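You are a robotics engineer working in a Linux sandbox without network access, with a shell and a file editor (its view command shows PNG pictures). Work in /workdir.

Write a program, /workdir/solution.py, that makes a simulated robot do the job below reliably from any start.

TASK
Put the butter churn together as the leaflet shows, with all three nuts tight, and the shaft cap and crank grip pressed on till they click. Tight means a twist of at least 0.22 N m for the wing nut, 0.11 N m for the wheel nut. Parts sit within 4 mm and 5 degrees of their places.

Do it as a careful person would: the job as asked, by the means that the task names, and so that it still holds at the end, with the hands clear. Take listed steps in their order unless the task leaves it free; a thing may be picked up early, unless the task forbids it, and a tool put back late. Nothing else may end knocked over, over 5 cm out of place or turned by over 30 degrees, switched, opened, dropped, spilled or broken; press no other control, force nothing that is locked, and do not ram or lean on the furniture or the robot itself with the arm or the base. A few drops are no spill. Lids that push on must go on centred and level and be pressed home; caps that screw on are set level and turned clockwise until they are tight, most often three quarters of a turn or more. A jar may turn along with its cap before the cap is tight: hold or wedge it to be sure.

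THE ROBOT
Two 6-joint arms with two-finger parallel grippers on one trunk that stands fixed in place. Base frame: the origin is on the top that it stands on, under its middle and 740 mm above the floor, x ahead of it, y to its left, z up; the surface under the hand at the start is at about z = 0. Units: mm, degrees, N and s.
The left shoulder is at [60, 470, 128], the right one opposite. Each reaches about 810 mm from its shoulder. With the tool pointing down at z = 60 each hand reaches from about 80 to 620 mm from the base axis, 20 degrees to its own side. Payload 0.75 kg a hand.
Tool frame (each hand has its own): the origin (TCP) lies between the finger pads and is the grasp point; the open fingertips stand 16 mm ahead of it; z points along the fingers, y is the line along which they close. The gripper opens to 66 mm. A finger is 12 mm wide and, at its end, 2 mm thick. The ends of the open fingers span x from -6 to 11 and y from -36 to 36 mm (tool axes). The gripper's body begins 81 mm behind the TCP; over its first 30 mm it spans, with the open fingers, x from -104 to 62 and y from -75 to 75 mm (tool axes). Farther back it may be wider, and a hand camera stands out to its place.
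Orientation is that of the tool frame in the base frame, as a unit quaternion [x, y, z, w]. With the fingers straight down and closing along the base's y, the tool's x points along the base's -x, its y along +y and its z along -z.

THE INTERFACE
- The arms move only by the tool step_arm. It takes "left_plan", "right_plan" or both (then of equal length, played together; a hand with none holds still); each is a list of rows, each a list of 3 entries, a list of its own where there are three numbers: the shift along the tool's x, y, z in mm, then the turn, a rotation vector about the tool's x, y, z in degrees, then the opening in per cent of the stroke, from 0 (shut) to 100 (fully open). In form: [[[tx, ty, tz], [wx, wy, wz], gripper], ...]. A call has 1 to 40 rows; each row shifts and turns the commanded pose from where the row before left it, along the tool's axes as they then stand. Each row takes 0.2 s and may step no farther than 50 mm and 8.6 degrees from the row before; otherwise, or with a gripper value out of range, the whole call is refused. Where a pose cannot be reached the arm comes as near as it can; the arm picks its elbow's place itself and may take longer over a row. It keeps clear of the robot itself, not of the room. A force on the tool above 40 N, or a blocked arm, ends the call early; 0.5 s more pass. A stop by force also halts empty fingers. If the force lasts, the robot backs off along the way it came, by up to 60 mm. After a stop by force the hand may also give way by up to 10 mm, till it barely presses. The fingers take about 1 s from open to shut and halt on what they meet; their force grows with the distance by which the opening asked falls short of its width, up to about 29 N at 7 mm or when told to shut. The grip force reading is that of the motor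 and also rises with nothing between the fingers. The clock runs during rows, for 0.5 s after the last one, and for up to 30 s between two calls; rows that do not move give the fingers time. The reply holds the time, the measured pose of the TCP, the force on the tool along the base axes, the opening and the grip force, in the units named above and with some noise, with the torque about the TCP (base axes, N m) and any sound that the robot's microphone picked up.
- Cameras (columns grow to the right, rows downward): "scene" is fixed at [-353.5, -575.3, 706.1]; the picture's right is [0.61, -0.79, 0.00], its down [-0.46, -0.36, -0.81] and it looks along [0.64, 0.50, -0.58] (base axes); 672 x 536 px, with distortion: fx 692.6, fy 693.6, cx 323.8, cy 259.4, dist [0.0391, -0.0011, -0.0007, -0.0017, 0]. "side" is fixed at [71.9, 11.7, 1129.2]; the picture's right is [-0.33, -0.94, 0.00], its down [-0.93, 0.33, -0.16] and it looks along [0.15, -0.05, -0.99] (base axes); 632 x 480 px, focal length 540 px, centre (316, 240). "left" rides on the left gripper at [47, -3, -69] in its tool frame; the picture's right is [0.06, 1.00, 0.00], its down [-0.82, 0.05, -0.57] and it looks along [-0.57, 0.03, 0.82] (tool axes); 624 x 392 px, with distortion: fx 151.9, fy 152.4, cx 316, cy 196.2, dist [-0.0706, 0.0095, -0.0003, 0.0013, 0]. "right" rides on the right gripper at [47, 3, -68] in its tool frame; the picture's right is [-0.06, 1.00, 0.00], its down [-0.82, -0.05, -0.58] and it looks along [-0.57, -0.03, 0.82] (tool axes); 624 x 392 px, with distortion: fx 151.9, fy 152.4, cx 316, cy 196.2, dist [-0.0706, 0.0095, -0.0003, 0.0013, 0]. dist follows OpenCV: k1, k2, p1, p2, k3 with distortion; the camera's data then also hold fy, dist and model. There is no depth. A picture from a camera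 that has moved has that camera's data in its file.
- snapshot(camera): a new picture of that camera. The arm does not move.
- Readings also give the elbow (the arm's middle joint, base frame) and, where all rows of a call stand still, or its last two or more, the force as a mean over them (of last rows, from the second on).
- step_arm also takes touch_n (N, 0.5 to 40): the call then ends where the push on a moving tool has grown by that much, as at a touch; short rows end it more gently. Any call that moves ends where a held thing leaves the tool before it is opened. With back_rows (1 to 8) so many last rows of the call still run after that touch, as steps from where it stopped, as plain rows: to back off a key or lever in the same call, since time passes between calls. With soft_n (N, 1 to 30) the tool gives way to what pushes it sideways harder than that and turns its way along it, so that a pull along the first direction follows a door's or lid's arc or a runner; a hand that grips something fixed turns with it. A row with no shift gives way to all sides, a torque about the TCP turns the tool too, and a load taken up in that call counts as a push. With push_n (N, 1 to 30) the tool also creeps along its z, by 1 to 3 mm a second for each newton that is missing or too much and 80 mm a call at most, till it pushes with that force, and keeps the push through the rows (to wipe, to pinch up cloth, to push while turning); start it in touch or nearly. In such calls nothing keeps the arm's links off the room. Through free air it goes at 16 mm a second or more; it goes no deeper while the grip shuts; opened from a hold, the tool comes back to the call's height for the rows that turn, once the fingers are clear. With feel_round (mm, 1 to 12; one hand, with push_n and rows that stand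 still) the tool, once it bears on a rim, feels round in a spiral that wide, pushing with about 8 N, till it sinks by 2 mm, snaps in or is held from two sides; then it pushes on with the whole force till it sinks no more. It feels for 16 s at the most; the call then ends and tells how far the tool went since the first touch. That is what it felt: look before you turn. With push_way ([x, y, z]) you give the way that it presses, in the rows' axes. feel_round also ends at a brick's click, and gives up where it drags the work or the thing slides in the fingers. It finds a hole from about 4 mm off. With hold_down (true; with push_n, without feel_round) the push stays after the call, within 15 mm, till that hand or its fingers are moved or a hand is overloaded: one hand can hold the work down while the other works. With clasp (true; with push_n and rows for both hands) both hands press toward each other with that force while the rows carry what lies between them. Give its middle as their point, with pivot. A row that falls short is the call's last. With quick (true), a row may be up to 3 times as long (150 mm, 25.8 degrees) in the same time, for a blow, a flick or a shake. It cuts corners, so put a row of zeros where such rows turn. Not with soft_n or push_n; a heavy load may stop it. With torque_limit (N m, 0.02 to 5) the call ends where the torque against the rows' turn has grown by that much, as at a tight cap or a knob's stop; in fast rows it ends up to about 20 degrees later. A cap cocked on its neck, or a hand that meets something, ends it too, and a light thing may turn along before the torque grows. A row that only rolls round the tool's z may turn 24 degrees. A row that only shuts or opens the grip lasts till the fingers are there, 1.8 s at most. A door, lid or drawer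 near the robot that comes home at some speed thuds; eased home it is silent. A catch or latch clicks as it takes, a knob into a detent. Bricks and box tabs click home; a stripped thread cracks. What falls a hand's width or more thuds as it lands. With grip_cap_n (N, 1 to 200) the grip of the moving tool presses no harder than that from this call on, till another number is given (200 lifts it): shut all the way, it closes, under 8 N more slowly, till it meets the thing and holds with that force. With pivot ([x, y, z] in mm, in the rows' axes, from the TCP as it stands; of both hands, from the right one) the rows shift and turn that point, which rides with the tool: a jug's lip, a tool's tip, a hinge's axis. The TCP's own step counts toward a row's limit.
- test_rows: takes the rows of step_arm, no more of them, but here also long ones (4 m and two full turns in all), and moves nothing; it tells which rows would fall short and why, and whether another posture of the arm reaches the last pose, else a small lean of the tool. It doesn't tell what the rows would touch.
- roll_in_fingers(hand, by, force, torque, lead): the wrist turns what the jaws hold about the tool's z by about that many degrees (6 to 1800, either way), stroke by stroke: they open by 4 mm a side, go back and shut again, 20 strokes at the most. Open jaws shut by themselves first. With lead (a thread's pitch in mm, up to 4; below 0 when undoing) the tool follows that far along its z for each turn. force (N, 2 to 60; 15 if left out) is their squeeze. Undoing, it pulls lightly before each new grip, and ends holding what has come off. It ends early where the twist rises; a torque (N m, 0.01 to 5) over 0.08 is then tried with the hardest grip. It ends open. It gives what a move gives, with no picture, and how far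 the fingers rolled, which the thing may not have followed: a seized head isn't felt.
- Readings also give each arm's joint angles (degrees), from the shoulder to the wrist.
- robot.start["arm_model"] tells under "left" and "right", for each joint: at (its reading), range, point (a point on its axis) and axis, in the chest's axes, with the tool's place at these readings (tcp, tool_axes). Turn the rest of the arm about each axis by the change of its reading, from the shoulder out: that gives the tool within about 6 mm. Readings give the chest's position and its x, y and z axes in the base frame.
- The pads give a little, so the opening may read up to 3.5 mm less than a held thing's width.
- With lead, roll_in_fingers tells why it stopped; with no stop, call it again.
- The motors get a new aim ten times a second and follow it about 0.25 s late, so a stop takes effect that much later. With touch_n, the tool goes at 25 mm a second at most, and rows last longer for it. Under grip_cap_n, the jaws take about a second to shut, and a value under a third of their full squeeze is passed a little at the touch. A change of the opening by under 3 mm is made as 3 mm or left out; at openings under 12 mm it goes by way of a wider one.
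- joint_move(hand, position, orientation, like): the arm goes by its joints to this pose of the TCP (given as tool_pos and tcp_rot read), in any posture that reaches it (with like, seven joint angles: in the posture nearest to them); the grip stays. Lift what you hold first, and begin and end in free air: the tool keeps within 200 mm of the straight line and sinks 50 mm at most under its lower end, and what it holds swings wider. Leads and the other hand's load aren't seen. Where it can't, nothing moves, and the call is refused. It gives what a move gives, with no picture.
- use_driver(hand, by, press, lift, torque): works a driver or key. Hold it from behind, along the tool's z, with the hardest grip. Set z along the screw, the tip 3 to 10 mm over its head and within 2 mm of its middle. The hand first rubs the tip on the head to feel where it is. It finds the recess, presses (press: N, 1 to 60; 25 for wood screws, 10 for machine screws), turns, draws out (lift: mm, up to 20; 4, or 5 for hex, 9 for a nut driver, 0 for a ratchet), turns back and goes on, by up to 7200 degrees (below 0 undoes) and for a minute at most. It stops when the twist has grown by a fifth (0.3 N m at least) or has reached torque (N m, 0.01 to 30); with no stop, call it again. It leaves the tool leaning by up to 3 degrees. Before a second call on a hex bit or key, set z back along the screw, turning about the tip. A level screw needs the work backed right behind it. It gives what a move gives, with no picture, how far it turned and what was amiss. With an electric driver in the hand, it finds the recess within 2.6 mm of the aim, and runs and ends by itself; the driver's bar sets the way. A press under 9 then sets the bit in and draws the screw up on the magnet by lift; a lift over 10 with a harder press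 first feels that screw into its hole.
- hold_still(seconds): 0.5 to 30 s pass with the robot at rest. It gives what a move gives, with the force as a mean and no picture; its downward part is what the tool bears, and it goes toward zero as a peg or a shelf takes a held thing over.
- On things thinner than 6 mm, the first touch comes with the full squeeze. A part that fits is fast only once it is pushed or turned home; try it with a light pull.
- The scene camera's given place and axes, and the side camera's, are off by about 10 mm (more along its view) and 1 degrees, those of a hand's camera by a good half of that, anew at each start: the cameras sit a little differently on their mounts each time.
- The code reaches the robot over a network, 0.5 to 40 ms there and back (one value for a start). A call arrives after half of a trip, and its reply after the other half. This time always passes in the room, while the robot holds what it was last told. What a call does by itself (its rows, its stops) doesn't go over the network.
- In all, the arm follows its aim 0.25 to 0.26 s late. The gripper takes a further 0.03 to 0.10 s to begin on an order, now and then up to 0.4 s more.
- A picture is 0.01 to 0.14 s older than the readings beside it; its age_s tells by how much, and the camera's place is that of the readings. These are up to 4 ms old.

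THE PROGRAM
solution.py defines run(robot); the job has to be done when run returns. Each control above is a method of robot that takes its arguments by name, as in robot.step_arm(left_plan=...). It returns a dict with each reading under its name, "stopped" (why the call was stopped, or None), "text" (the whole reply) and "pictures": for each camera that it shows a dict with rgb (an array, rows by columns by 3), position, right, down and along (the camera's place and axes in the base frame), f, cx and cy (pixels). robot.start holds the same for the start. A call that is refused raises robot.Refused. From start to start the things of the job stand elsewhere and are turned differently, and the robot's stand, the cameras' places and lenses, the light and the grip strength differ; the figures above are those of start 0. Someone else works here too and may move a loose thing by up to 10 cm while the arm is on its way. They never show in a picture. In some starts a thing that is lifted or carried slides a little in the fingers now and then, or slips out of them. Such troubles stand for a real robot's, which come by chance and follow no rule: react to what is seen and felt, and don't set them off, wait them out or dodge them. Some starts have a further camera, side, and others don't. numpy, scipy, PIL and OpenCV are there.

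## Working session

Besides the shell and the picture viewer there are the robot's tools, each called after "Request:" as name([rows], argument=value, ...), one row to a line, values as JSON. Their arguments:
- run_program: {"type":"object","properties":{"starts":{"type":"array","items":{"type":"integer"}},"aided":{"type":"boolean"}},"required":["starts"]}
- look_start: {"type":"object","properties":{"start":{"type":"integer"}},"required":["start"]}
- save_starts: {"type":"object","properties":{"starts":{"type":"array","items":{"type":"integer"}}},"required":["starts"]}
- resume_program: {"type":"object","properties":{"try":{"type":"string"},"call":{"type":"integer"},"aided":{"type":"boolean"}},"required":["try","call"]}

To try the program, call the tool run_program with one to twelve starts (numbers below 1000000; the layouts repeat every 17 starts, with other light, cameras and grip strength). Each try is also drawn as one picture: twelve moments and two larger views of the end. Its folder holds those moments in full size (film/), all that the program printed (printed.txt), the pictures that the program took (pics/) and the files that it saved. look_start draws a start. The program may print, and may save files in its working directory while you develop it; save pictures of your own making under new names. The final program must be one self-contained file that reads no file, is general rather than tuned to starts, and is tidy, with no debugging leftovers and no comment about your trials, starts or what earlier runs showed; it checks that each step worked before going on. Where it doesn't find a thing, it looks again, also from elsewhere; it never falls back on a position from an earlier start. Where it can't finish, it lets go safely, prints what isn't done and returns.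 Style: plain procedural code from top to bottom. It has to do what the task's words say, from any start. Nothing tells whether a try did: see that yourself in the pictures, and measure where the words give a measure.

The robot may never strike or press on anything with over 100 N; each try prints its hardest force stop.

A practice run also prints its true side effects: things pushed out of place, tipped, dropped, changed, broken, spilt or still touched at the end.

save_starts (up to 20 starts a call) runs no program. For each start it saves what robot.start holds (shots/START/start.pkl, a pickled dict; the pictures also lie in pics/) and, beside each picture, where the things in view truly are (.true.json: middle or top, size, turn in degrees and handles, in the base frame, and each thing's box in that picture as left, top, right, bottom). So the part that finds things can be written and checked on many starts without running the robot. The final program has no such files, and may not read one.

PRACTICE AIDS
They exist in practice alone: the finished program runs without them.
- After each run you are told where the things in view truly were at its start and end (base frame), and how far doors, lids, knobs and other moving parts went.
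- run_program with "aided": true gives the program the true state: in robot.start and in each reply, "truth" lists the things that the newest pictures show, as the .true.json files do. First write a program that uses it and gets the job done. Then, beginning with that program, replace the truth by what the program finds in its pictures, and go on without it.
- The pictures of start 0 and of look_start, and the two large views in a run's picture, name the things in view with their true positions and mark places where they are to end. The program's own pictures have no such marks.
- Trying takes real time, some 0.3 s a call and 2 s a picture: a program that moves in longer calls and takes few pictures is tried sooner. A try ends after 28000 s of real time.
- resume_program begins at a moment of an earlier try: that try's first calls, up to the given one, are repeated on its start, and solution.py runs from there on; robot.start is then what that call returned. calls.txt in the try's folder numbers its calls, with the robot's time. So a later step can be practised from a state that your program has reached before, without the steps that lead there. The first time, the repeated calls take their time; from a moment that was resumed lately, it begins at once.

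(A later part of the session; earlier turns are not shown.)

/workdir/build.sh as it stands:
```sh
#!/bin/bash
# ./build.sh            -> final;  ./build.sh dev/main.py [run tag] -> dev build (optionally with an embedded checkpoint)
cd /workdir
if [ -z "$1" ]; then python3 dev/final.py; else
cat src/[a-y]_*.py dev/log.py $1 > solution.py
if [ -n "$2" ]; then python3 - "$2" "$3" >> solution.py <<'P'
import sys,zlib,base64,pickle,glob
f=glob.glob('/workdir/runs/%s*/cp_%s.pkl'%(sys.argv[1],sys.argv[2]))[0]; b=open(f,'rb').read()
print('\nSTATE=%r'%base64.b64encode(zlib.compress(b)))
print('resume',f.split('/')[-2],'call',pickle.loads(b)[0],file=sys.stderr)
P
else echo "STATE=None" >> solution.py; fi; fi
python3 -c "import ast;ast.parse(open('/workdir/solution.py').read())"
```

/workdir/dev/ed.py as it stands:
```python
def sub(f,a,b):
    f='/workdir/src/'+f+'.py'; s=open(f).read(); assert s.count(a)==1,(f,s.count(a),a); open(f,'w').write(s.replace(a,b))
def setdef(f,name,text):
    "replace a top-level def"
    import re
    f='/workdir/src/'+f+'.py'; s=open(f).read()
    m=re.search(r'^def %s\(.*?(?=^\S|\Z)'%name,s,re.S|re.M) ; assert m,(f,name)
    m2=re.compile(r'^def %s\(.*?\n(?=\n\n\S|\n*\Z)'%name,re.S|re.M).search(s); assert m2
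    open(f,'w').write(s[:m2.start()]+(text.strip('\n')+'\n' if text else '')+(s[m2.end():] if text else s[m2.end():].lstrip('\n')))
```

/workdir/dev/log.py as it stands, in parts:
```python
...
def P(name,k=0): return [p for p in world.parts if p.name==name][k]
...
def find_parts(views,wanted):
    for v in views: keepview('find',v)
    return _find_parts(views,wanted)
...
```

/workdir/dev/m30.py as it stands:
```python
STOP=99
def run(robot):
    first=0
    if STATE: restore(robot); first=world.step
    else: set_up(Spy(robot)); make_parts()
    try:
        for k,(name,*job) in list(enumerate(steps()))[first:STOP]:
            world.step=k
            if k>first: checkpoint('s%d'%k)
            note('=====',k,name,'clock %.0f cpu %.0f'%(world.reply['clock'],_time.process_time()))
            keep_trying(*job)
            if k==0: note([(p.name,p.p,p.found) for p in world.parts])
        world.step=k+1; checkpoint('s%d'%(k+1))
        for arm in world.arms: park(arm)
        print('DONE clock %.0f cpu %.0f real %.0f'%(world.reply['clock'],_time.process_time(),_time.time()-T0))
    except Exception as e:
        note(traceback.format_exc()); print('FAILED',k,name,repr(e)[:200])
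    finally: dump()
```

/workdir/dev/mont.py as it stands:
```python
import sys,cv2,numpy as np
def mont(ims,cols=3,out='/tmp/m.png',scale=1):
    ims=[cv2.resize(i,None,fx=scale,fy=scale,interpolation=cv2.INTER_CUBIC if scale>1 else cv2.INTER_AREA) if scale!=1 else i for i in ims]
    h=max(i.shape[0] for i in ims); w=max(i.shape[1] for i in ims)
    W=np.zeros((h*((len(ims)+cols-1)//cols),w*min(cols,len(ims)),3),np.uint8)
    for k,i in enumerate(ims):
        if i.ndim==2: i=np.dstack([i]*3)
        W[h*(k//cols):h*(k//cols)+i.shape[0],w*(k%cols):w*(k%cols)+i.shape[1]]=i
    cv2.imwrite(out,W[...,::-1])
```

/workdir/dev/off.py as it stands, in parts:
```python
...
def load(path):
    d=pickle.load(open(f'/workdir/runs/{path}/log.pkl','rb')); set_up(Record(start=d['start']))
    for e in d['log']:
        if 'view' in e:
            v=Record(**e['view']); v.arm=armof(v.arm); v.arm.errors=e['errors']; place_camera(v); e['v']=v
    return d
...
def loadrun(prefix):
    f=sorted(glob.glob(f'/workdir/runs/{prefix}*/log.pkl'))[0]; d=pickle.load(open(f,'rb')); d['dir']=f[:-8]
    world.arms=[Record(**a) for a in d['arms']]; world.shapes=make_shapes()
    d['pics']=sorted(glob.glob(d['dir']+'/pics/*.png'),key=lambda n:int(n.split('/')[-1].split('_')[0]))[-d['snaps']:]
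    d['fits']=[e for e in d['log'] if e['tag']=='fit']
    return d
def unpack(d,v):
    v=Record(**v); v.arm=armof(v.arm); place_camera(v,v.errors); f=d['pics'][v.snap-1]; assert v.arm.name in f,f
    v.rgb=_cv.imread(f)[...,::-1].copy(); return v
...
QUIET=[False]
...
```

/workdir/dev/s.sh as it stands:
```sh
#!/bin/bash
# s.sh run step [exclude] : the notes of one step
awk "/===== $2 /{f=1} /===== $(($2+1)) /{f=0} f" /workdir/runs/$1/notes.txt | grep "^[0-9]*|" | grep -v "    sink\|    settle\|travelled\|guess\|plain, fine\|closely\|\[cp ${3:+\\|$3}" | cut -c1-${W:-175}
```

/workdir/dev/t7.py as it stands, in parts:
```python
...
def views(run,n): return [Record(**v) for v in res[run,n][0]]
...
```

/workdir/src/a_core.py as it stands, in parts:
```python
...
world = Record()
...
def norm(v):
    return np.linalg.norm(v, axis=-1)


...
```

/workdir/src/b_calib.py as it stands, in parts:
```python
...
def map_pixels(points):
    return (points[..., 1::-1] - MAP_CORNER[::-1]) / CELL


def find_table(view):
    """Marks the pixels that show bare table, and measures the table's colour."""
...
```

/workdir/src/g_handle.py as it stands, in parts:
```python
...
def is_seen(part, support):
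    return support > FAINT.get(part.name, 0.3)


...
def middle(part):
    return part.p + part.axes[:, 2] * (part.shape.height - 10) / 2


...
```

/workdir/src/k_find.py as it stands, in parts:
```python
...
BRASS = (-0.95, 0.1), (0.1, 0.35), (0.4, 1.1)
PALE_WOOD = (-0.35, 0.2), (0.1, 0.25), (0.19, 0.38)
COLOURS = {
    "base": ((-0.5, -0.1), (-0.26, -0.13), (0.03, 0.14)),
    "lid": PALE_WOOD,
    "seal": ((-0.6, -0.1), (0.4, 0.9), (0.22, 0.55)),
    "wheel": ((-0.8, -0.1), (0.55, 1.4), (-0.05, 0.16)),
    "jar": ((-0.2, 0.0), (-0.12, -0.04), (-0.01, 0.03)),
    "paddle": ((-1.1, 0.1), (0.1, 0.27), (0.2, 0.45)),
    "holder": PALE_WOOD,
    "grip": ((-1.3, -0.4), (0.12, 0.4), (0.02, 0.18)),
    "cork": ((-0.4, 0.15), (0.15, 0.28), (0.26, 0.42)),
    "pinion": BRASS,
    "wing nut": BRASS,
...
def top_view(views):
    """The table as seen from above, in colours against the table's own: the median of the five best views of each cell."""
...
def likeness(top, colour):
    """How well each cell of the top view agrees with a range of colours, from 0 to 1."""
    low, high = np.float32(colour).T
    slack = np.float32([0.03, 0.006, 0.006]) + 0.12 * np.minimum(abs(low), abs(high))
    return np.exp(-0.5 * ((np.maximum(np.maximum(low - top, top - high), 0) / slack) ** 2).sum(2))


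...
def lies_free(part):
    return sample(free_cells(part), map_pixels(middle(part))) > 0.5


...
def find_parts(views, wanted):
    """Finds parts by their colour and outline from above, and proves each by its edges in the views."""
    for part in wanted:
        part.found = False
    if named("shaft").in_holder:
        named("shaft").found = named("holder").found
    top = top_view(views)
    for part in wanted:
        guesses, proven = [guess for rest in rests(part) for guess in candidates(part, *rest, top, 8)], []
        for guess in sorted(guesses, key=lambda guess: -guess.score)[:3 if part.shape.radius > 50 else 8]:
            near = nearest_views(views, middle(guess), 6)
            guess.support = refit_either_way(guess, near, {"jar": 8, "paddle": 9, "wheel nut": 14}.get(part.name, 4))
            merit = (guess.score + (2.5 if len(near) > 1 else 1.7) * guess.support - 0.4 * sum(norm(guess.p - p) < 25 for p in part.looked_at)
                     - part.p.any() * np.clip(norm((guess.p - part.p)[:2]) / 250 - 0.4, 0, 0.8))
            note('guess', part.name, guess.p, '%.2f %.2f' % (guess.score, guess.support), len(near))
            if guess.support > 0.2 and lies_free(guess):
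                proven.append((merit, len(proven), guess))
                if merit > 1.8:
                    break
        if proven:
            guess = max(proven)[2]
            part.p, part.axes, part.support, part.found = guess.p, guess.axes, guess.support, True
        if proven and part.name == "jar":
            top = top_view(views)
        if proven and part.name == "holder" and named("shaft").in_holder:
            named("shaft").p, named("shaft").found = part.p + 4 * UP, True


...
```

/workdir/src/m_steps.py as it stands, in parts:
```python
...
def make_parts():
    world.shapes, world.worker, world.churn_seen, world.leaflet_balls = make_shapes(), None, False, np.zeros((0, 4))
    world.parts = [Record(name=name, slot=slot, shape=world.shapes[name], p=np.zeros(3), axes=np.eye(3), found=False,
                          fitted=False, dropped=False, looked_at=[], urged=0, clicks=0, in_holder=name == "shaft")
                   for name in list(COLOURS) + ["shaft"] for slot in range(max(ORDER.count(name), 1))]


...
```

```bash
cd /workdir; cat > /tmp/t.py <<'E'
exec(open('/workdir/dev/off.py').read())
d=loadrun('047_start66'); views=[]
c0=[e['call'] for e in d['log'] if e['tag']=='find'][0]
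for e in d['log']:
    if e['tag']=='find' and e['call']==c0:
        v=unpack(d,e['view']); find_table(v); views.append(v)
make_parts(); top=top_view(views)
im=np.exp(top[...,0:1]+np.dstack([(2*top[...,1]+top[...,2])/3,(top[...,2]-top[...,1])/3,(-top[...,1]-2*top[...,2])/3]))*140
im=np.clip(im,0,255).astype('u1')
a=map_pixels(np.array([[250,-100,0],[600,400,0.]])).astype(int); print(a)
lo,hi=a.min(0),a.max(0)
L=[likeness(top,COLOURS[n]) for n in('holder','cork')]
out=[im]+[np.dstack([l*255]*3).astype('u1') for l in L]
out=np.hstack([cv2.resize(o[lo[1]:hi[1],lo[0]:hi[0]],None,fx=2.5,fy=2.5) for o in out]); cv2.imwrite('/tmp/m.png',out[...,::-1])
for n,p in (('holder',(400,230)),('holder2',(410,225)),('holder3',(390,240)),('cork',(444,107)),('lid',(331,-140)),('paddle',(544,347))):
    u=map_pixels(np.array([*p,0.])).astype(int); print(n,np.median(top[u[1]-2:u[1]+3,u[0]-2:u[0]+3].reshape(-1,3),0))
E
python3 /tmp/t.py
```

```text
[[264 268]
 [464 408]]
holder [0.01 0.17 0.27]
holder2 [-0.36  0.21  0.32]
holder3 [-0.18  0.19  0.31]
cork [-0.38  0.23  0.34]
lid [-0.04  0.17  0.28]
paddle [-0.34  0.2   0.32]
```

View /tmp/m.png

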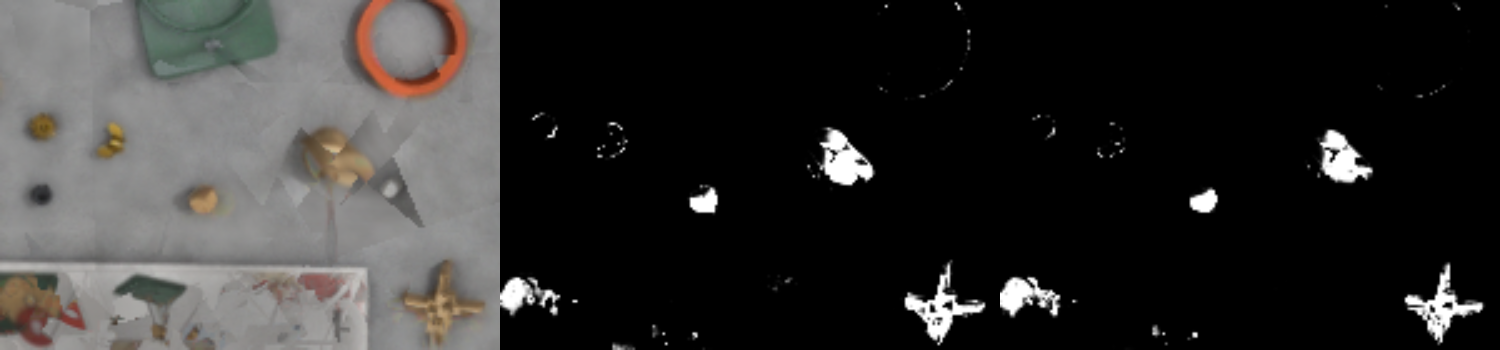

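```bash
cd /workdir; cat > /tmp/e.py <<'E'
exec(open('dev/ed.py').read())
sub('k_find','''    "holder": PALE_WOOD,
    "grip": ((-1.3, -0.4), (0.12, 0.4), (0.02, 0.18)),
    "cork": ((-0.4, 0.15), (0.15, 0.28), (0.26, 0.42)),
''','''    "cork": ((-0.5, 0.15), (0.14, 0.3), (0.24, 0.44)),
    "holder": ((-0.5, 0.2), (0.1, 0.25), (0.19, 0.38)),
    "grip": ((-1.3, -0.4), (0.12, 0.4), (0.02, 0.18)),
''')
sub('k_find','''PALE_WOOD = (-0.35, 0.2), (0.1, 0.25), (0.19, 0.38)
''','')
sub('k_find','''"lid": PALE_WOOD,''','''"lid": ((-0.35, 0.2), (0.1, 0.25), (0.19, 0.38)),''')
sub('k_find','''{"jar": 8, "paddle": 9, "wheel nut": 14}''','''{"jar": 8, "paddle": 9, "holder": 14, "wheel nut": 14}''')
sub('k_find','''if guess.support > 0.2 and lies_free(guess):''','''if guess.support > (0.36 if part.name in ("holder", "cork") else 0.2) and lies_free(guess):''')
E
python3 /tmp/e.py; ./build.sh dev/m30.py; cat > dev/t63.py <<'E'
exec(open('/workdir/dev/off.py').read())
import sys,re
from multiprocessing import Pool
QUIET[0]=True
def one(run):
    d=loadrun(run); views=[]
    c0=[e['call'] for e in d['log'] if e['tag']=='find'][0]
    for e in d['log']:
        if e['tag']=='find' and e['call']==c0:
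            v=unpack(d,e['view']); v.arm.errors=e['view']['errors']; find_table(v); views.append(v)
    try:
        f=glob.glob(d['dir']+'/cp_s1.pkl')[0]; w=pickle.load(open(f,'rb'))[1]; lb=w['leaflet_balls']; ref=w['parts']
    except Exception: lb=np.zeros((0,4)); ref=None
    make_parts(); world.leaflet_balls=lb
    wanted=[part for part in world.parts if part.name in COLOURS]; find_parts(views,wanted)
    out=run+' '
    for p in wanted:
        off=ref and min(norm((middle(p)-(r.p+r.axes[:,2]*(p.shape.height-10)/2))[:2]) for r in ref if r.name==p.name)
        if p.name in('holder','cork') or not p.found or (off or 0)>6 or not is_seen(p,p.support-0.05): out+=' %s %s %.2f off%.0f;'%(p.name,p.p[:2].round(),getattr(p,'support',0),off or 0)
    return out
runs=[r.split('/')[-1] for r in sorted(glob.glob('/workdir/runs/04[67]_*'))]
with Pool(8) as P:
    for o in P.imap(one,runs): print(o,flush=True)
E
nproc; time python3 dev/t63.py
```

```text
2
046_start44  cork [ 314. -150.] 0.69 off0; holder [399. 232.] 0.56 off0;
046_start45  cork [319. 235.] 0.66 off0; holder [451. 178.] 0.58 off0;
046_start47  cork [ 386. -231.] 0.63 off0; holder [349. 229.] 0.56 off1;
046_start48  cork [ 524. -145.] 0.71 off0; holder [449. 177.] 0.60 off0;
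046_start49  cork [446. 103.] 0.71 off0; holder [402. 228.] 0.52 off1;
046_start51  cork [478.  48.] 0.68 off0; holder [453. 173.] 0.54 off0;
046_start52  cork [320. 233.] 0.68 off0; holder [399. 236.] 0.48 off1;
046_start53  jar [0. 0.] 0.00 off191; cork [ 112. -263.] 0.66 off1; holder [125.  91.] 0.52 off0; cap [ 368. -135.] 0.41 off219; wheel nut [ 283. -331.] 0.25 off216;
046_start54  cork [ 316. -310.] 0.69 off0; holder [451. 178.] 0.52 off0;
046_start56  cork [423. -36.] 0.73 off0; holder [354. 179.] 0.56 off0; wheel nut [0. 0.] 0.00 off456;
046_start57  cork [140. 189.] 0.68 off0; holder [394. 236.] 0.58 off0;
046_start58  cork [286.  23.] 0.71 off0; holder [451. 229.] 0.52 off2;
047_start59  cork [ 390. -202.] 0.64 off0; holder [397. 128.] 0.43 off0;
047_start60  cork [222. 174.] 0.71 off0; holder [450. 178.] 0.53 off0; wheel nut [ 592. -311.] 0.30 off2;
047_start61  cork [ 314. -150.] 0.66 off0; holder [400. 231.] 0.53 off0;
047_start62  cork [319. 236.] 0.65 off0; holder [451. 179.] 0.53 off0;
047_start63  cork [210. -66.] 0.71 off0; holder [443. 183.] 0.56 off0;
047_start64  cork [ 387. -229.] 0.65 off0; holder [348. 230.] 0.54 off0;
047_start65  cork [ 523. -146.] 0.72 off0; holder [449. 176.] 0.60 off0;multiprocessing.pool.RemoteTraceback: 
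"""
Traceback (most recent call last):
  File "/workdir/dev/t63.py", line 15, in one
    wanted=[part for part in world.parts if part.name in COLOURS]; find_parts(views,wanted)
                                                                   ~~~~~~~~~~^^^^^^^^^^^^^^
  File "/workdir/src/k_find.py", line 151, in find_parts
    guesses, proven = [guess for rest in rests(part) for guess in candidates(part, *rest, top, 8)], []
                                                                  ~~~~~~~~~~^^^^^^^^^^^^^^^^^^^^^
  File "/workdir/src/k_find.py", line 109, in candidates
    like = likeness(top, COLOURS[part.name]) * (1 - likeness(top, BARE_TABLE)) * free_cells()
                                                                                 ~~~~~~~~~~^^
  File "/workdir/src/k_find.py", line 92, in free_cells
    cv2.fillPoly(free, [outline], 0)
    ~~~~~~~~~~~~^^^^^^^^^^^^^^^^^^^^
cv2.error: OpenCV(4.12.0) /io/opencv/modules/imgproc/src/drawing.cpp:2426: error: (-215:Assertion failed) p.checkVector(2, CV_32S) > 0 in function 'fillPoly'

"""

The above exception was the direct cause of the following exception:

Traceback (most recent call last):
  File "/workdir/dev/t63.py", line 23, in <module>
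    for o in P.imap(one,runs): print(o,flush=True)
             ~~~~~~^^^^^^^^^^
cv2.error: OpenCV(4.12.0) /io/opencv/modules/imgproc/src/drawing.cpp:2426: error: (-215:Assertion failed) p.checkVector(2, CV_32S) > 0 in function 'fillPoly'


real	4m18.965s
user	8m0.542s
sys	0m5.327s
```

```bash
cd /workdir; W=190 dev/s.sh 047_start72 13 "near, far" | head -64
```

```text
1129|221 ===== 13 the cap clock 2113 cpu 120
1133|223 examine cap 2 [324.27 471.74   0.  ] [0. 0. 1.] 0.0 0.62 <at(317,473) z0.0 y149.0 t0>
1136|224 hover cap left 0 0.64
1143|225 at grasp [-0.26 -0.67 -0.17] 0.61
1144|225 shut 14.7 16
1145|226 hold cap [-0.18  0.04 -0.02] [-0.  0. -0.] -0.1
1147|227 in place cap 0.00 1 <rel(-378,145) z30.0 y149.0 t0>
1147|227 hold cap [0.28 0.68 0.17] [-0.   -0.14 -0.  ] 0.18
1147|227 stayed? 11.31 8.51
1149|227 TROUBLE the fingers have not got hold of the cap
1155|230 churn lid 3 [-0.03 -0.25  0.  ] 0.39 0.49
1155|230 pinion 166.6 0.32 <rel(2,-1) z151.0 y167.0 t0>
1159|232 examine cap 2 [321.37 489.6    8.  ] [-0.56 -0.83  0.  ] -124.12 0.23 <at(317,499) z0.0 y-166.0 t180>
1176|240 examine cap 2 [323.47 497.77   0.  ] [0. 0. 1.] 0.0 0.44 <at(317,499) z0.0 y-166.0 t180>
1179|241 hover cap left 0 0.65
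1186|242 at grasp [ 0.7  -0.44  0.7 ] 0.63
1187|242 shut 14.6 16
1188|243 hold cap [-0.    0.12 -0.01] [-0.03  0.   -0.  ] 0.25
1190|244 in place cap 0.56 13 <rel(-404,149) z29.0 y-166.0 t180>
1193|245 in place cap 0.42 13 <rel(-1,-1) z180.0 y134.0 t179>
1193|245 hold cap [ 0.9   0.37 -0.11] [-0.11  0.14  0.  ] 0.5
1198|245 gauge [-0.05 -0.06  0.  ] miss [ 0.25  0.22 -0.27] <rel(-1,-1) z180.0 y134.0 t179>
1201|245 entered [-0.08 -0.19 -0.79] [ 4.7 -7.1  8.5]
1205|246 in place cap 0.60 14 <rel(-0,-1) z186.0 y133.0 t179>
1209|246 gauge [0.06 0.22 0.  ] miss [-0.09  0.3   0.03] <rel(-0,-1) z186.0 y133.0 t179>
1213|246 felt None
1213|246 entered [-0.45 -1.7  -0.93] [-1.9  1.8  8.5]
1218|247 in place cap 0.73 14 <rel(-0,-1) z182.0 y133.0 t177>
1222|247 gauge [0.11 0.21 0.  ] miss [ 0.08 -0.14 -0.18] <rel(-0,-1) z182.0 y133.0 t177>
1225|247 entered [ 1.37 -2.52 -1.17] [ 2.8 -7.7  9.7]
1229|248 in place cap 0.78 14 <rel(-1,-1) z184.0 y133.0 t177>
1235|248 gauge [0.24 0.14 0.  ] miss [ 1.05 -0.38  1.72] <rel(-1,-1) z184.0 y133.0 t177>
1240|248 felt None
1240|248 entered [-0.62  1.39 -0.98] [-4.7  6.5  4.6]
1245|249 in place cap 0.78 14 <rel(-1,-1) z183.0 y132.0 t178>
1248|249 gauge [-0.04  0.22  0.  ] miss [ 0.12 -0.05  0.12] <rel(-1,-1) z183.0 y132.0 t178>
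1251|249 entered [ 0.84 -0.62 -0.98] [ 3.3 -7.2  8.9]
1255|250 in place cap 0.78 14 <rel(0,0) z187.0 y132.0 t178>
1261|250 gauge [0.1  0.31 0.  ] miss [0.84 0.37 1.13] <rel(0,0) z187.0 y132.0 t178>
1265|250 felt None
1265|250 entered [ 1.01 -2.73 -1.33] [-0.9 -0.1 11.8]
1267|250 TROUBLE the cap does not go on
1269|251 in place cap 0.78 14 <rel(-0,3) z193.0 y132.0 t177>
1269|251 put back cap [160. -80.   0.]
1272|252 in place cap 0.05 14 <rel(129,-116) z28.0 y131.0 t175>
1272|252 hold cap [-1.    0.06 -0.27] [-0.03  0.54  0.  ] 0.4
1276|252 set down [-1.37 -0.97 -0.86] [ 0.6 -2.6  6.5]
1280|253 rests [157.37 -77.96   0.  ] 0.65 <at(154,-76) z0.0 y131.0 t180>
1286|256 churn lid 3 [0.14 0.42 0.  ] -0.19 0.51
1286|256 pinion 165.2 0.33 <rel(1,-0) z151.0 y166.0 t0>
1291|258 examine cap 2 [156.21 -76.78   0.  ] [0. 0. 1.] -60.0 0.55 <at(154,-76) z0.0 y131.0 t180>
1295|259 hover cap left 0 0.68
1300|260 at grasp [ 0.03 -0.35 -0.37] 0.66
1301|260 shut 14.5 16
1302|261 hold cap [-0.3   0.33 -0.05] [-0.05  0.01  0.  ] 0.36
1304|262 in place cap 0.64 23 <rel(127,-118) z22.0 y131.0 t179>
1307|263 in place cap 0.58 23 <rel(0,1) z181.0 y86.0 t180>
1309|263 gauge [ 0.2  -0.19  0.  ] miss [-0.1  -0.08 -0.47] <rel(0,1) z181.0 y86.0 t180>
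1312|263 entered [ 0.45 -0.53 -0.2 ] [ 4.4 -7.2  7.6]
1316|264 in place cap 0.58 23 <rel(-1,0) z184.0 y86.0 t180>
1322|264 gauge [ 0.02 -0.02  0.  ] miss [ 0.35  1.27 -1.39] <rel(-1,0) z184.0 y86.0 t180>
1326|264 felt None
1326|264 entered [ 1.28 -2.06 -0.41] [ 0.3 -2.3 12.2]
1331|265 in place cap 0.49 23 <rel(-1,1) z182.0 y85.0 t178>
```

```bash
cd /workdir; for f in runs/04[2-7]_*/notes.txt; do grep -B3 -A1 "stayed?" $f | awk -v r=$(basename $(dirname $f)) '/in place/{ip=$0} /stayed\?/{if ($3>0.7*$4) {print r, $0, "|", ip}}' | cut -c1-170; done; grep -h -B4 "TROUBLE the fingers have not got hold" runs/047_*/notes.txt | grep "shut\|TROUBLE" | cut -c1-100
```

```text
044_start45 708|202 stayed? 63.91 82.19 | 708|202 in place seal 0.16 67 <rel(-208,-91) z29.0 y176.0 t177>
044_start46 1682|368 stayed? 34.39 41.21 | 1682|368 in place grip 0.33 58 <rel(-29,-57) z195.0 y-4.0 t0>
044_start51 290|93 stayed? 74.74 105.97 | 290|93 in place shaft 0.17 117 <rel(-10,154) z30.0 y-91.0 t0>
044_start55 228|73 stayed? 63.3 88.24 | 228|73 in place shaft 0.32 97 <rel(-116,175) z30.0 y-90.0 t1>
046_start47 160|56 stayed? 68.73 86.27 | 160|56 in place shaft 0.47 99 <rel(-164,39) z30.0 y-90.0 t1>
046_start51 284|93 stayed? 77.08 95.72 | 284|93 in place shaft 0.22 118 <rel(-12,155) z28.0 y-91.0 t0>
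046_start52 266|83 stayed? 54.21 68.05 | 266|83 in place shaft 0.31 71 <rel(-149,74) z30.0 y-91.0 t1>
046_start56 1124|255 stayed? 23.69 15.92 | 1124|255 in place cap 0.49 15 <rel(74,-179) z25.0 y108.0 t1>
046_start57 1052|211 stayed? 24.71 22.54 | 1052|211 in place cap 0.47 26 <rel(-77,163) z25.0 y148.0 t1>
046_start58 1888|409 stayed? 36.95 39.34 | 1888|409 in place grip 0.35 56 <rel(-26,-55) z168.0 y34.0 t4>
047_start60 302|91 stayed? 73.26 102.55 | 302|91 in place shaft 0.07 104 <rel(-32,173) z27.0 y-91.0 t0>
047_start61 1225|251 stayed? 23.16 20.93 | 1225|251 in place cap 0.38 32 <rel(-0,177) z22.0 y-101.0 t1>
047_start61 1250|260 stayed? 24.04 21.82 | 1250|260 in place cap 0.46 32 <rel(-3,176) z22.0 y-101.0 t1>
047_start63 171|62 stayed? 20.04 18.44 | 171|62 in place cap 0.44 21 <rel(175,-64) z26.0 y-44.0 t1>
047_start72 1147|227 stayed? 11.31 8.51 | 1147|227 in place cap 0.00 1 <rel(-378,145) z30.0 y149.0 t0>
615|145 shut 0.0 36
617|145 TROUBLE the fingers have not got hold of the wing nut
1227|251 TROUBLE the fingers have not got hold of the cap
1252|260 TROUBLE the fingers have not got hold of the cap
173|62 TROUBLE the fingers have not got hold of the cap
815|186 shut 1.6 36
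817|186 TROUBLE the fingers have not got hold of the wing nut
1149|227 TROUBLE the fingers have not got hold of the cap
```

```bash
cd /workdir; W=190 dev/s.sh 047_start59 16 "near, far\|in place" | head -100
```

```text
1491|306 ===== 16 the wheel nut clock 2693 cpu 173
1496|308 examine wheel nut 2 [ 401.26 -519.78    0.  ] [0. 0. 1.] -16.78 0.50 <at(407,-519) z0.0 y162.0 t0>
1496|308 shift wheel nut right 0 0 [ 401.26 -519.78    0.  ] -> [120. -60.   0.] [0. 0. 1.]
1499|309 hover wheel nut right 0 0.58
1505|310 at grasp [-0.01 -0.68 -0.14] 0.46
1506|310 shut 22.2 22.6
1507|311 hold wheel nut [ 0.55 -0.24  0.05] [ 0.06 -0.02  0.68] 0.28
1511|313 hold wheel nut [2.11 0.4  0.7 ] [-0.12  0.83  0.42] 0.59
1518|313 set down [ 0.38  0.52 -0.01] [-1.6 -1.  17.3]
1522|314 rests [120.61 -58.85   0.  ] 0.43 <at(123,-60) z0.0 y-121.0 t0>
1526|316 examine wheel nut 2 [120.11 -58.93   0.  ] [0. 0. 1.] 59.32 0.52 <at(123,-60) z0.0 y-121.0 t0>
1530|317 hover wheel nut left 0 0.02
1530|317 TROUBLE the wheel nut is not where it was
1536|320 churn lid 3 [-0.04  0.28  0.  ] 0.06 0.53
1536|320 pin 0 [0.08 0.08 0.4 ]
1536|320 wheel 102.57 0.46 <rel(-1,50) z151.0 y103.0 t0>
1541|322 examine wheel nut 2 [123.46 -64.16   0.  ] [0. 0. 1.] 59.85 0.04 <at(135,-121) z0.0 y-120.0 t0>
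1561|330 examine wheel nut 2 [ 131.35 -120.13    0.  ] [0. 0. 1.] 14.03 0.51 <at(135,-121) z0.0 y-120.0 t0>
1561|330 shift wheel nut right 0 0 [ 131.35 -120.13    0.  ] -> [120. -60.   0.] [0. 0. 1.]
1564|331 hover wheel nut right 0 0.47
1569|332 at grasp [-0.86 -0.53 -0.35] 0.49
1570|332 shut 22.5 22.6
1571|333 hold wheel nut [0.2  0.76 0.06] [-0.01  0.02 -0.4 ] 0.45
1575|335 hold wheel nut [ 0.05 -0.63  0.15] [-0.09  0.88 -0.31] 0.55
1582|335 set down [-0.03 -0.39 -0.41] [-0.9 -3.1 15.3]
1586|336 rests [120.06 -59.99   0.  ] 0.42 <at(123,-61) z0.0 y-72.0 t0>
1590|338 examine wheel nut 2 [120.02 -59.77   0.  ] [0. 0. 1.] 62.35 0.56 <at(123,-61) z0.0 y-72.0 t0>
1594|339 hover wheel nut left 0 0.54
1600|340 at grasp [ 0.8  -0.64  0.63] 0.48
1601|340 shut 22.2 22.6
1602|341 hold wheel nut [-0.    0.81  0.  ] [ 0.22 -0.    0.24] 0.55
1608|343 hold wheel nut [-0.02  0.32  0.08] [ 0.41  0.98 -0.26] 0.53
1614|343 gauge [-1.11 -0.06  0.  ] miss [-0.66 -0.44  1.57] <rel(2,50) z194.0 y70.0 t0>
1622|343 entered [-2.2  -0.84 -4.65] [ 5.6 -6.2  8.2]
1623|343 down [-2.2  -0.84  7.35] [ 0.   0.4 -1.2]
1627|343 pull test 8.41 [-4.9  6.7 -4.5]
1628|343 TROUBLE the wheel nut has not caught its thread
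1630|344 put back wheel nut [340. 240.   0.]
1634|345 hold wheel nut [ 0.11 -0.34  0.09] [ 0.01 -0.99 -0.11] 0.55
1640|345 set down [-0.22 -1.84 -0.31] [ 0.9 -0.5 16.4]
1644|346 rests [343.22 236.42   0.  ] 0.50 <at(341,238) z0.0 y-54.0 t0>
1650|349 churn lid 3 [-0.88  0.29  0.  ] 0.32 0.57
1650|349 pin 0 [0.05 0.05 0.25]
1650|349 wheel 102.5 0.51 <rel(-0,51) z151.0 y103.0 t0>
1654|351 examine wheel nut 2 [339.43 237.76   0.  ] [0. 0. 1.] 81.31 0.57 <at(341,238) z0.0 y-54.0 t0>
1657|352 hover wheel nut left 0 0.51
1662|353 at grasp [-3.44 -0.51  0.45] 0.49
1667|353 shut 22.5 22.6
1668|354 hold wheel nut [-0.27  0.64  0.03] [ 0.19  0.06 -0.11] 0.55
1675|356 hold wheel nut [ 0.01 -0.48  0.3 ] [-0.13  0.96  0.55] 0.55
1680|356 gauge [-0.09 -0.59  0.  ] miss [ 0.03  0.47 -1.06] <rel(1,50) z194.0 y68.0 t0>
1690|356 entered [-0.35 -0.86 -5.2 ] [ 4.7 -7.   7.1]
1691|356 down [-0.35 -0.86  6.8 ] [ 1.7 -0.8 -0.7]
1695|356 pull test 9.51 [-4.7  7.6 -5.7]
1696|356 TROUBLE the wheel nut has not caught its thread
1698|357 hold wheel nut [-0.65  0.09  0.77] [-0.01  1.01 -0.15] 0.58
1698|357 put back wheel nut [340. 240.   0.]
1705|358 set down [-0.15 -0.73  1.28] [-2.   2.1 17.1]
1709|359 rests [341.34 238.48   0.  ] 0.44 <at(342,239) z0.0 y-57.0 t0>
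1716|362 churn lid 3 [ 0.98 -0.54  0.  ] -0.66 0.54
1716|362 pin 0 [0.05 0.08 0.47]
1716|362 wheel 102.33 0.49 <rel(-1,51) z151.0 y103.0 t0>
1720|364 examine wheel nut 2 [340.58 238.24   0.  ] [0. 0. 1.] 77.95 0.57 <at(342,239) z0.0 y-57.0 t0>
1723|365 hover wheel nut left 0 0.53
1729|366 at grasp [ 0.47 -0.5  -0.68] 0.53
1730|366 shut 22.2 22.6
1731|367 hold wheel nut [-0.1   0.46  0.  ] [-0.03  0.02 -0.16] 0.44
1736|369 hold wheel nut [ 0.41 -0.52  0.28] [-0.18  1.19  0.46] 0.5
1742|369 gauge [-0.81  0.31  0.  ] miss [ 0.44  0.52 -1.78] <rel(2,51) z189.0 y-19.0 t0>
1750|369 entered [-0.43  0.66 -5.19] [ 5.6 -6.3  7. ]
1751|369 down [-0.43  0.66  6.81] [ 0.3  0.2 -2.4]
1755|369 pull test 9.31 [-5.9  7.  -4.8]
1756|369 TROUBLE the wheel nut has not caught its thread
1758|370 hold wheel nut [-0.13  0.46 -0.31] [ 0.15 -0.6  -0.37] 0.55
1758|370 put back wheel nut [340. 240.   0.]
1767|371 set down [-0.69 -1.    0.43] [-1.3  1.9 16.9]
1771|372 rests [342.85 237.04   0.  ] 0.46 <at(340,239) z0.0 y-154.0 t0>
1777|375 churn lid 3 [ 0.15 -0.11  0.  ] 0.16 0.52
1777|375 pin 0 [0.04 0.05 0.52]
1777|375 wheel 102.36 0.51 <rel(-0,51) z151.0 y103.0 t0>
1781|377 examine wheel nut 2 [339.08 238.7    0.  ] [0. 0. 1.] -18.46 0.55 <at(340,239) z0.0 y-154.0 t0>
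1784|378 hover wheel nut left 0 0.55
1791|379 at grasp [ 0.26 -0.3   0.14] 0.52
1792|379 shut 22.2 22.6
1793|380 hold wheel nut [-0.41  0.36 -0.01] [-0.05  0.02 -0.1 ] 0.46
1799|382 hold wheel nut [ 0.1  -0.58  0.24] [-0.15  0.54  0.43] 0.51
1803|382 gauge [-0.89  0.21  0.  ] miss [-0.44 -0.17 -0.51] <rel(2,51) z192.0 y-110.0 t0>
1810|382 entered [-1.54 -0.49 -4.68] [ 4.2 -6.7  7.7]
1811|382 down [-1.54 -0.49  7.32] [ 1.5 -2.8 -0.4]
1815|382 pull test 7.8 [-5.1  6.4 -4.2]
1821|383   off [-1.43  0.72  6.64] [ 0.33 -3.11 -0.01] -9.86
1823|383 afresh 0.0 -120.3 [ 0.78 -0.86 24.51] 0.27 [315.74  86.38 178.17] <rel(45,22) z139.0 y58.0 t180>
1825|384   off [-0.67 -0.63 -0.6 ] [-0.65 -3.3  -0.01] -10.42
1826|384 afresh 0.0 -120.2 [ 1.26 -1.59 24.38] 0.28 [315.74  86.38 178.17] <rel(45,22) z139.0 y58.0 t180>
1828|385   off [-0.15 -1.32 -0.71] [-0.7  -2.78  0.01] -8.22
1829|385 afresh 0.0 -120.2 [ 0.68 -1.4  23.77] 0.28 [315.74  86.38 178.17] <rel(45,22) z139.0 y58.0 t180>
1833|385 TROUBLE the wheel nut is not on its thread
1839|388 churn lid 3 [-0.8   0.28  0.  ] 0.35 0.52
1839|388 pin 0 [0.06 0.11 0.33]
1839|388 wheel 102.48 0.51 <rel(-1,51) z151.0 y103.0 t0>
```

```bash
cd /workdir; for f in runs/047_*/notes.txt; do r=$(basename $(dirname $f)); awk -v r=${r#047_start} '/=====/{st=$3} /gauge/{g=$0; sub(/.*gauge/,"",g)} /entered/{e=$0; sub(/.*entered/,"",e)} / down /{d=$0; sub(/.* down/,"",d)} /pull test/{p=$0; sub(/.*pull test/,"",p); t=g; sub(/.*</,"<",t); print r,st,t,"| e",e,"| d",d,"| P",p}' $f; done | tr -s ' ' | cut -c1-200; grep -h "shut" runs/047_*/notes.txt | awk '$4==3{printf "%s ",$3}'
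```

```text
59 8 <at(95,-68) z-6.0 y-47.0 t90; rel(73,0) z159.0 y86.0 t0> | e [-1.54 0.02 -4.7 ] [ 4.5 -6.1 5.1] | d [-1.54 0.02 7.3 ] [ 0.5 0. -3. ] | P 0.21 [ -5.1 10.9 -14.4]
59 9 <rel(-71,0) z160.0 y-91.0 t0; rel(72,1) z141.0 y62.0 t0> | e [-1.41 -0.55 -5.91] [-0.7 1.1 14.3] | d [-1.41 -0.55 6.09] [-1.2 1.8 10.9] | P 0.5 [ -1.9 1.2 -15.6]
59 16 <rel(2,50) z194.0 y70.0 t0> | e [-2.2 -0.84 -4.65] [ 5.6 -6.2 8.2] | d [-2.2 -0.84 7.35] [ 0. 0.4 -1.2] | P 8.41 [-4.9 6.7 -4.5]
59 16 <rel(1,50) z194.0 y68.0 t0> | e [-0.35 -0.86 -5.2 ] [ 4.7 -7. 7.1] | d [-0.35 -0.86 6.8 ] [ 1.7 -0.8 -0.7] | P 9.51 [-4.7 7.6 -5.7]
59 16 <rel(2,51) z189.0 y-19.0 t0> | e [-0.43 0.66 -5.19] [ 5.6 -6.3 7. ] | d [-0.43 0.66 6.81] [ 0.3 0.2 -2.4] | P 9.31 [-5.9 7. -4.8]
59 16 <rel(2,51) z192.0 y-110.0 t0> | e [-1.54 -0.49 -4.68] [ 4.2 -6.7 7.7] | d [-1.54 -0.49 7.32] [ 1.5 -2.8 -0.4] | P 7.8 [-5.1 6.4 -4.2]
60 8 <rel(72,-0) z158.0 y-85.0 t0; at(511,-425) z0.0 y8.0 t90> | e [-0.12 -1.45 -4.17] [ 5.2 -7.6 7.5] | d [-0.12 -1.45 7.83] [ 0.5 1.6 -3.2] | P 0.07 [ -4.1 6.4 -10.7]
60 9 <rel(72,-0) z140.0 y166.0 t0; rel(-72,-1) z159.0 y-79.0 t0> | e [-0.47 -0.73 -5.02] [ 0.1 2. 16.8] | d [-0.47 -0.73 6.98] [-2.1 4. 10.4] | P 0.32 [ -2. 2.3 -16.3]
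60 16 <rel(-1,49) z192.0 y-52.0 t0> | e [-0.61 -0.05 -4.57] [ 4.6 -2.7 5.9] | d [-0.61 -0.05 7.43] [-2.3 4.6 -4.8] | P 9.98 [-5.4 5.6 -4.3]
60 16 <rel(2,50) z193.0 y-53.0 t0> | e [-2.63 -0.95 -3.95] [ 4.9 -6.3 8.4] | d [-2.63 -0.95 8.05] [-1.2 3.2 -0.7] | P 0.26 [ -3.5 4. -14.7]
61 8 <rel(71,2) z160.0 y-92.0 t0; at(397,113) z0.0 y100.0 t90> | e [-1.96 -0.72 -4.66] [ 5.4 -7.9 7.9] | d [-1.96 -0.72 7.34] [ 1.3 -2.2 0.2] | P 0.31 [ -6.3 9.4 -14.4]
61 9 <rel(73,-0) z141.0 y161.0 t0; rel(-70,1) z160.0 y-86.0 t0> | e [-1.18 0.08 -4.77] [-1.7 4.3 15.1] | d [-1.18 0.08 7.23] [-1.8 4. 10.6] | P 0.31 [ -2.7 3.7 -14.8]
61 16 <rel(2,50) z193.0 y164.0 t0> | e [ 0.05 0.77 -5.62] [ 9.2 -10.3 3.9] | d [0.05 0.77 6.38] [ 9.2 -10.3 3.9] | P 0.2 [ -4.4 6.7 -15.5]
62 8 <rel(71,2) z159.0 y97.0 t0; at(663,-372) z0.0 y134.0 t90> | e [-0.04 -0.53 -4.6 ] [ 4. -4.9 4.9] | d [-0.04 -0.53 7.4 ] [ 3.4 -3.4 0.4] | P 0.68 [ -5.1 7.1 -13.2]
62 9 <rel(72,1) z140.0 y0.0 t0; rel(-74,-1) z159.0 y96.0 t0> | e [ 0.36 -0.16 -4.48] [ 0.6 1. 15.7] | d [ 0.36 -0.16 7.52] [-1.2 2.9 8.7] | P 0.59 [ -1.9 2. -16.2]
62 16 <rel(1,50) z189.0 y-55.0 t1> | e [-1.26 0.32 -5.77] [ 6.4 -6.6 2.5] | d [-1.26 0.32 6.23] [ 6.4 -6.6 2.5] | P 0.18 [ -5.2 5.8 -13.5]
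63 8 <at(575,-306) z0.0 y-89.0 t90; rel(-73,3) z159.0 y93.0 t0> | e [-0.03 0.45 -4.39] [ 6.7 -5.9 6.6] | d [-0.03 0.45 7.61] [-0.4 1.5 -4.5] | P 0.43 [ -6.4 8.5 -13.4]
63 9 <rel(72,0) z158.0 y96.0 t1; rel(-72,1) z140.0 y-7.0 t0> | e [-0.39 -0.81 -4.52] [-1.2 2.7 15.9] | d [-0.39 -0.81 7.48] [-1.8 4.6 7.8] | P 0.22 [ -2.7 1.4 -15.8]
63 16 <rel(-1,-53) z190.0 y76.0 t0> | e [ 3.61 1.24 -3.52] [ 8.5 -14.7 5.5] | d [3.61 1.24 8.48] [ 8.5 -14.7 5.5] | P 0.91 [ -6.8 5.2 -18.5]
64 8 <rel(71,1) z160.0 y82.0 t0; at(455,-319) z0.0 y-13.0 t90> | e [-1.23 0.05 -4.71] [ 3.2 -9.2 5.7] | d [-1.23 0.05 7.29] [ 1.4 -1.7 -4. ] | P 0.92 [ -3.7 7.8 -13.6]
64 9 <rel(71,0) z140.0 y22.0 t0; rel(-73,-3) z159.0 y89.0 t0> | e [ 0.15 -0.59 -4.92] [ 1.8 -0.8 14.1] | d [ 0.15 -0.59 7.08] [0.2 3.1 8.4] | P 0.42 [ -2.5 2.9 -14.3]
64 16 <rel(-1,48) z193.0 y159.0 t0> | e [ 1.61 -0.24 -5.9 ] [ 7.6 -9.7 1.4] | d [ 1.61 -0.24 6.1 ] [ 7.6 -9.7 1.4] | P 0.1 [ -4.4 8.5 -13.2]
65 8 <at(604,-293) z0.0 y164.0 t90; rel(-71,-1) z160.0 y-86.0 t0> | e [ 0.33 -1.01 -4.4 ] [ 6.6 -7.8 6.4] | d [ 0.33 -1.01 7.6 ] [ 1.3 -0.6 -3.8] | P 0.71 [ -5.2 9.8 -12.9]
65 9 <rel(73,1) z159.0 y-77.0 t1; rel(-72,-0) z141.0 y-163.0 t0> | e [-0.36 0.99 -4.99] [-1.4 2.8 16.7] | d [-0.36 0.99 7.01] [ 0.8 1.1 13.3] | P 0.21 [ -0.5 3. -16.1]
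65 16 <rel(2,-51) z191.0 y78.0 t4> | e [-0.9 0.08 -5.39] [ 5.9 -6.3 4.9] | d [-0.9 0.08 6.61] [ 5.9 -6.3 4.9] | P 0.1 [ -3.9 4.7 -14.2]
67 8 <rel(73,2) z161.0 y-156.0 t0; at(403,-563) z0.0 y107.0 t90> | e [ 2.13 1.45 -3.91] [-0.6 0.2 13.9] | d [2.13 1.45 8.09] [-1.3 -1.4 8.5] | P 0.18 [ -1.3 -2.8 -15. ]
67 9 <rel(72,-0) z140.0 y98.0 t0; rel(-72,2) z163.0 y28.0 t0> | e [-0.27 -0.75 -3.3 ] [5.1 9.2 8.3] | d [-0.27 -0.75 8.7 ] [-4.3 -7.7 -2.9] | P 1.86 [ -6. -9.3 -13.5]
67 16 <rel(1,52) z193.0 y-3.0 t0> | e [-0.02 0.69 -6.04] [6.6 9. 2.6] | d [-0.02 0.69 5.96] [6.6 9. 2.6] | P 0.25 [ -4.3 -6. -15.4]
72 8 <at(97,-60) z0.0 y-31.0 t0; rel(73,0) z158.0 y81.0 t0> | e [-0.53 0.93 -4.99] [ 4.6 -7.2 9.9] | d [-0.53 0.93 7.01] [ 2.5 -3.4 2. ] | P 0.89 [ 1.2 -0.8 -9.8]
72 9 <rel(-71,1) z159.0 y87.0 t0; rel(72,0) z140.0 y-20.0 t0> | e [-1.15 -0.3 -4.34] [-0.4 2.8 17.1] | d [-1.15 -0.3 7.66] [-1.5 4.6 7.9] | P 0.11 [ -1. 2.1 -15.6]
5.2 5.0 4.0 3.8 4.1 4.0 3.4 3.6 3.1 3.7 4.0 3.6 3.1 3.0 3.0 3.6 3.9 4.0 
```

```bash
cd /workdir; grep "^16\(0[89]\|1[0-9]\|2[0-8]\)|" runs/047_start59/notes.txt | cut -c1-160; W=170 dev/s.sh 047_start63 16 "near, far\|in place" | grep -B22 -A8 "TROUBLE" | head -50;  W=170 dev/s.sh 047_start64 9 "near, far\|in place" | grep -B12 -A3 "TROUBLE" | head -30
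```

```text
1608|343 in place wheel nut 0.22 73 <rel(2,50) z194.0 y70.0 t0>
1608|343 hold wheel nut [-0.02  0.32  0.08] [ 0.41  0.98 -0.26] 0.53
1609|343     settle [0.32 0.28 3.59] [-0.01 -0.35 -0.15  0.14  0.05  0.05]
1610|343     settle [ 0.07 -0.69 -2.84] [ 0.01  0.27  0.13 -0.12 -0.2   0.  ]
1611|343     settle [-0.12 -0.37 -2.21] [-0.1   0.13  0.23  0.13 -0.23 -0.25]
1612|343     settle [-0.72 -0.5  -0.44] [-0.09 -0.13  0.28 -0.04 -0.29  0.23]
1613|343     settle [ 0.45  0.95 -0.4 ] [ 0.06  0.09 -0.06  0.11  0.22  0.05]
1614|343     settle [-0.66 -0.44  1.57] [-0.1   0.12 -0.49  0.01  0.47 -0.3 ]
1614|343 gauge [-1.11 -0.06  0.  ] miss [-0.66 -0.44  1.57] <rel(2,50) z194.0 y70.0 t0>
1615|343     sink 5.0 -1.11 [316.79  86.42 208.41] [ 6.  -8.6  2.6]
1616|343     sink 5.0 -0.9 [316.71  86.68 203.61] [ 6.  -8.5  3.7]
1617|343     sink 1.67 0.57 [316.52  86.68 203.42] [ 7.  -9.   5.2]
1618|343     sink 1.47 2.03 [316.42  86.69 203.41] [ 6.8 -7.8  4.3]
1619|343     sink 1.46 3.5 [316.32  86.79 203.42] [ 6.2 -6.9  6.3]
1620|343     sink 1.47 4.96 [316.23  86.79 203.41] [ 5.4 -8.2  7.2]
1621|343     sink 1.46 6.43 [316.23  86.89 203.41] [ 4.4 -7.3  8.2]
1622|343     sink 1.47 7.79 [316.03  86.7  203.3 ] [ 5.6 -6.2  8.2]
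1622|343 entered [-2.2  -0.84 -4.65] [ 5.6 -6.2  8.2]
1623|343 down [-2.2  -0.84  7.35] [ 0.   0.4 -1.2]
1627|343 pull test 8.41 [-4.9  6.7 -4.5]
1628|343 TROUBLE the wheel nut has not caught its thread
1389|300 set down [0.23 0.67 2.73] [-1.7 -4.5 16.5]
1393|301 rests [140.96 -77.26   0.  ] 0.56 <at(146,-81) z0.0 y-87.0 t0>
1397|303 examine wheel nut 2 [140.57 -77.62   0.  ] [0. 0. 1.] 1.15 0.53 <at(146,-81) z0.0 y-87.0 t0>
1401|304 hover wheel nut left 0 0.48
1406|305 at grasp [ 0.44 -2.14 -0.13] 0.47
1407|305 shut 22.3 22.6
1408|306 hold wheel nut [-0.16  0.79  0.06] [ 0.06  0.01 -0.08] 0.46
1413|308 hold wheel nut [1.97 1.01 0.76] [0.11 1.22 0.95] 0.47
1417|308 gauge [-0.49  0.22  0.  ] miss [-0.19 -0.09 -0.68] <rel(-2,-49) z185.0 y75.0 t3>
1421|308 entered [-1.73  0.35 -2.99] [ 4.7 -4.8  7.2]
1425|309 hold wheel nut [ 0.86 -0.88  0.13] [-0.08  0.46  0.85] 0.47
1427|309 gauge [-0.57  0.1   0.  ] miss [-0.06  0.04 -0.39] <rel(-1,-53) z190.0 y76.0 t0>
1432|309 felt None
1432|309 entered [ 3.61  1.24 -3.52] [  8.5 -14.7   5.5]
1432|309 down [3.61 1.24 8.48] [  8.5 -14.7   5.5]
1436|309 pull test 0.91 [ -6.8   5.2 -18.5]
1442|310   off [27.93 -4.21  3.08] [-0.45 -3.11 -0.  ] 11.48
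1445|310 afresh 0.0 -120.2 [ 0.48  1.27 25.14] 0.23 [371.11 148.51 178.17] <rel(-0,-50) z177.0 y138.0 t0>
1447|311   off [ 0.31  0.83 -0.11] [1.92 0.54 0.  ] 24.76
1448|311 afresh 0.0 -120.1 [ 1.2   0.61 24.99] 0.13 [371.11 148.51 178.17] <rel(-0,-50) z177.0 y138.0 t0>
1450|312   off [-0.55  1.59 -0.06] [2.3  0.23 0.01] 24.48
1451|312 afresh 0.0 -120.1 [ 0.3   1.43 24.84] 0.14 [371.11 148.51 178.17] <rel(-0,-50) z177.0 y138.0 t0>
1455|312 TROUBLE the wheel nut is not on its thread
1461|315 churn lid 3 [ 8.27 17.32  0.  ] 6.4 0.38
1461|315 pin 1 [0.1  0.1  0.31]
1461|315 wheel -43.26 0.33 <rel(-0,-50) z151.0 y-43.0 t0>
1461|315 seated? wheel nut home [-0.17 -1.29  0.34] 0.20 high [1.13 1.07 5.16] 0.49 tilt 1.2 <rel(-0,-50) z177.0 y138.0 t0>
1465|316   off [ 0.65  0.75 -3.42] [-0.11  0.08 -0.  ] -9.06
1470|316 afresh 22.3 -115.1 [ 0.26 -0.07 24.63] 0.65 [373.94 170.54 177.16] <rel(-0,-50) z177.0 y138.0 t0>
1471|316 stroke 264 False 0.14
1476|317   off [-1.52  0.04 -0.14] [ 0.04  0.02 -0.01] 0.85
```

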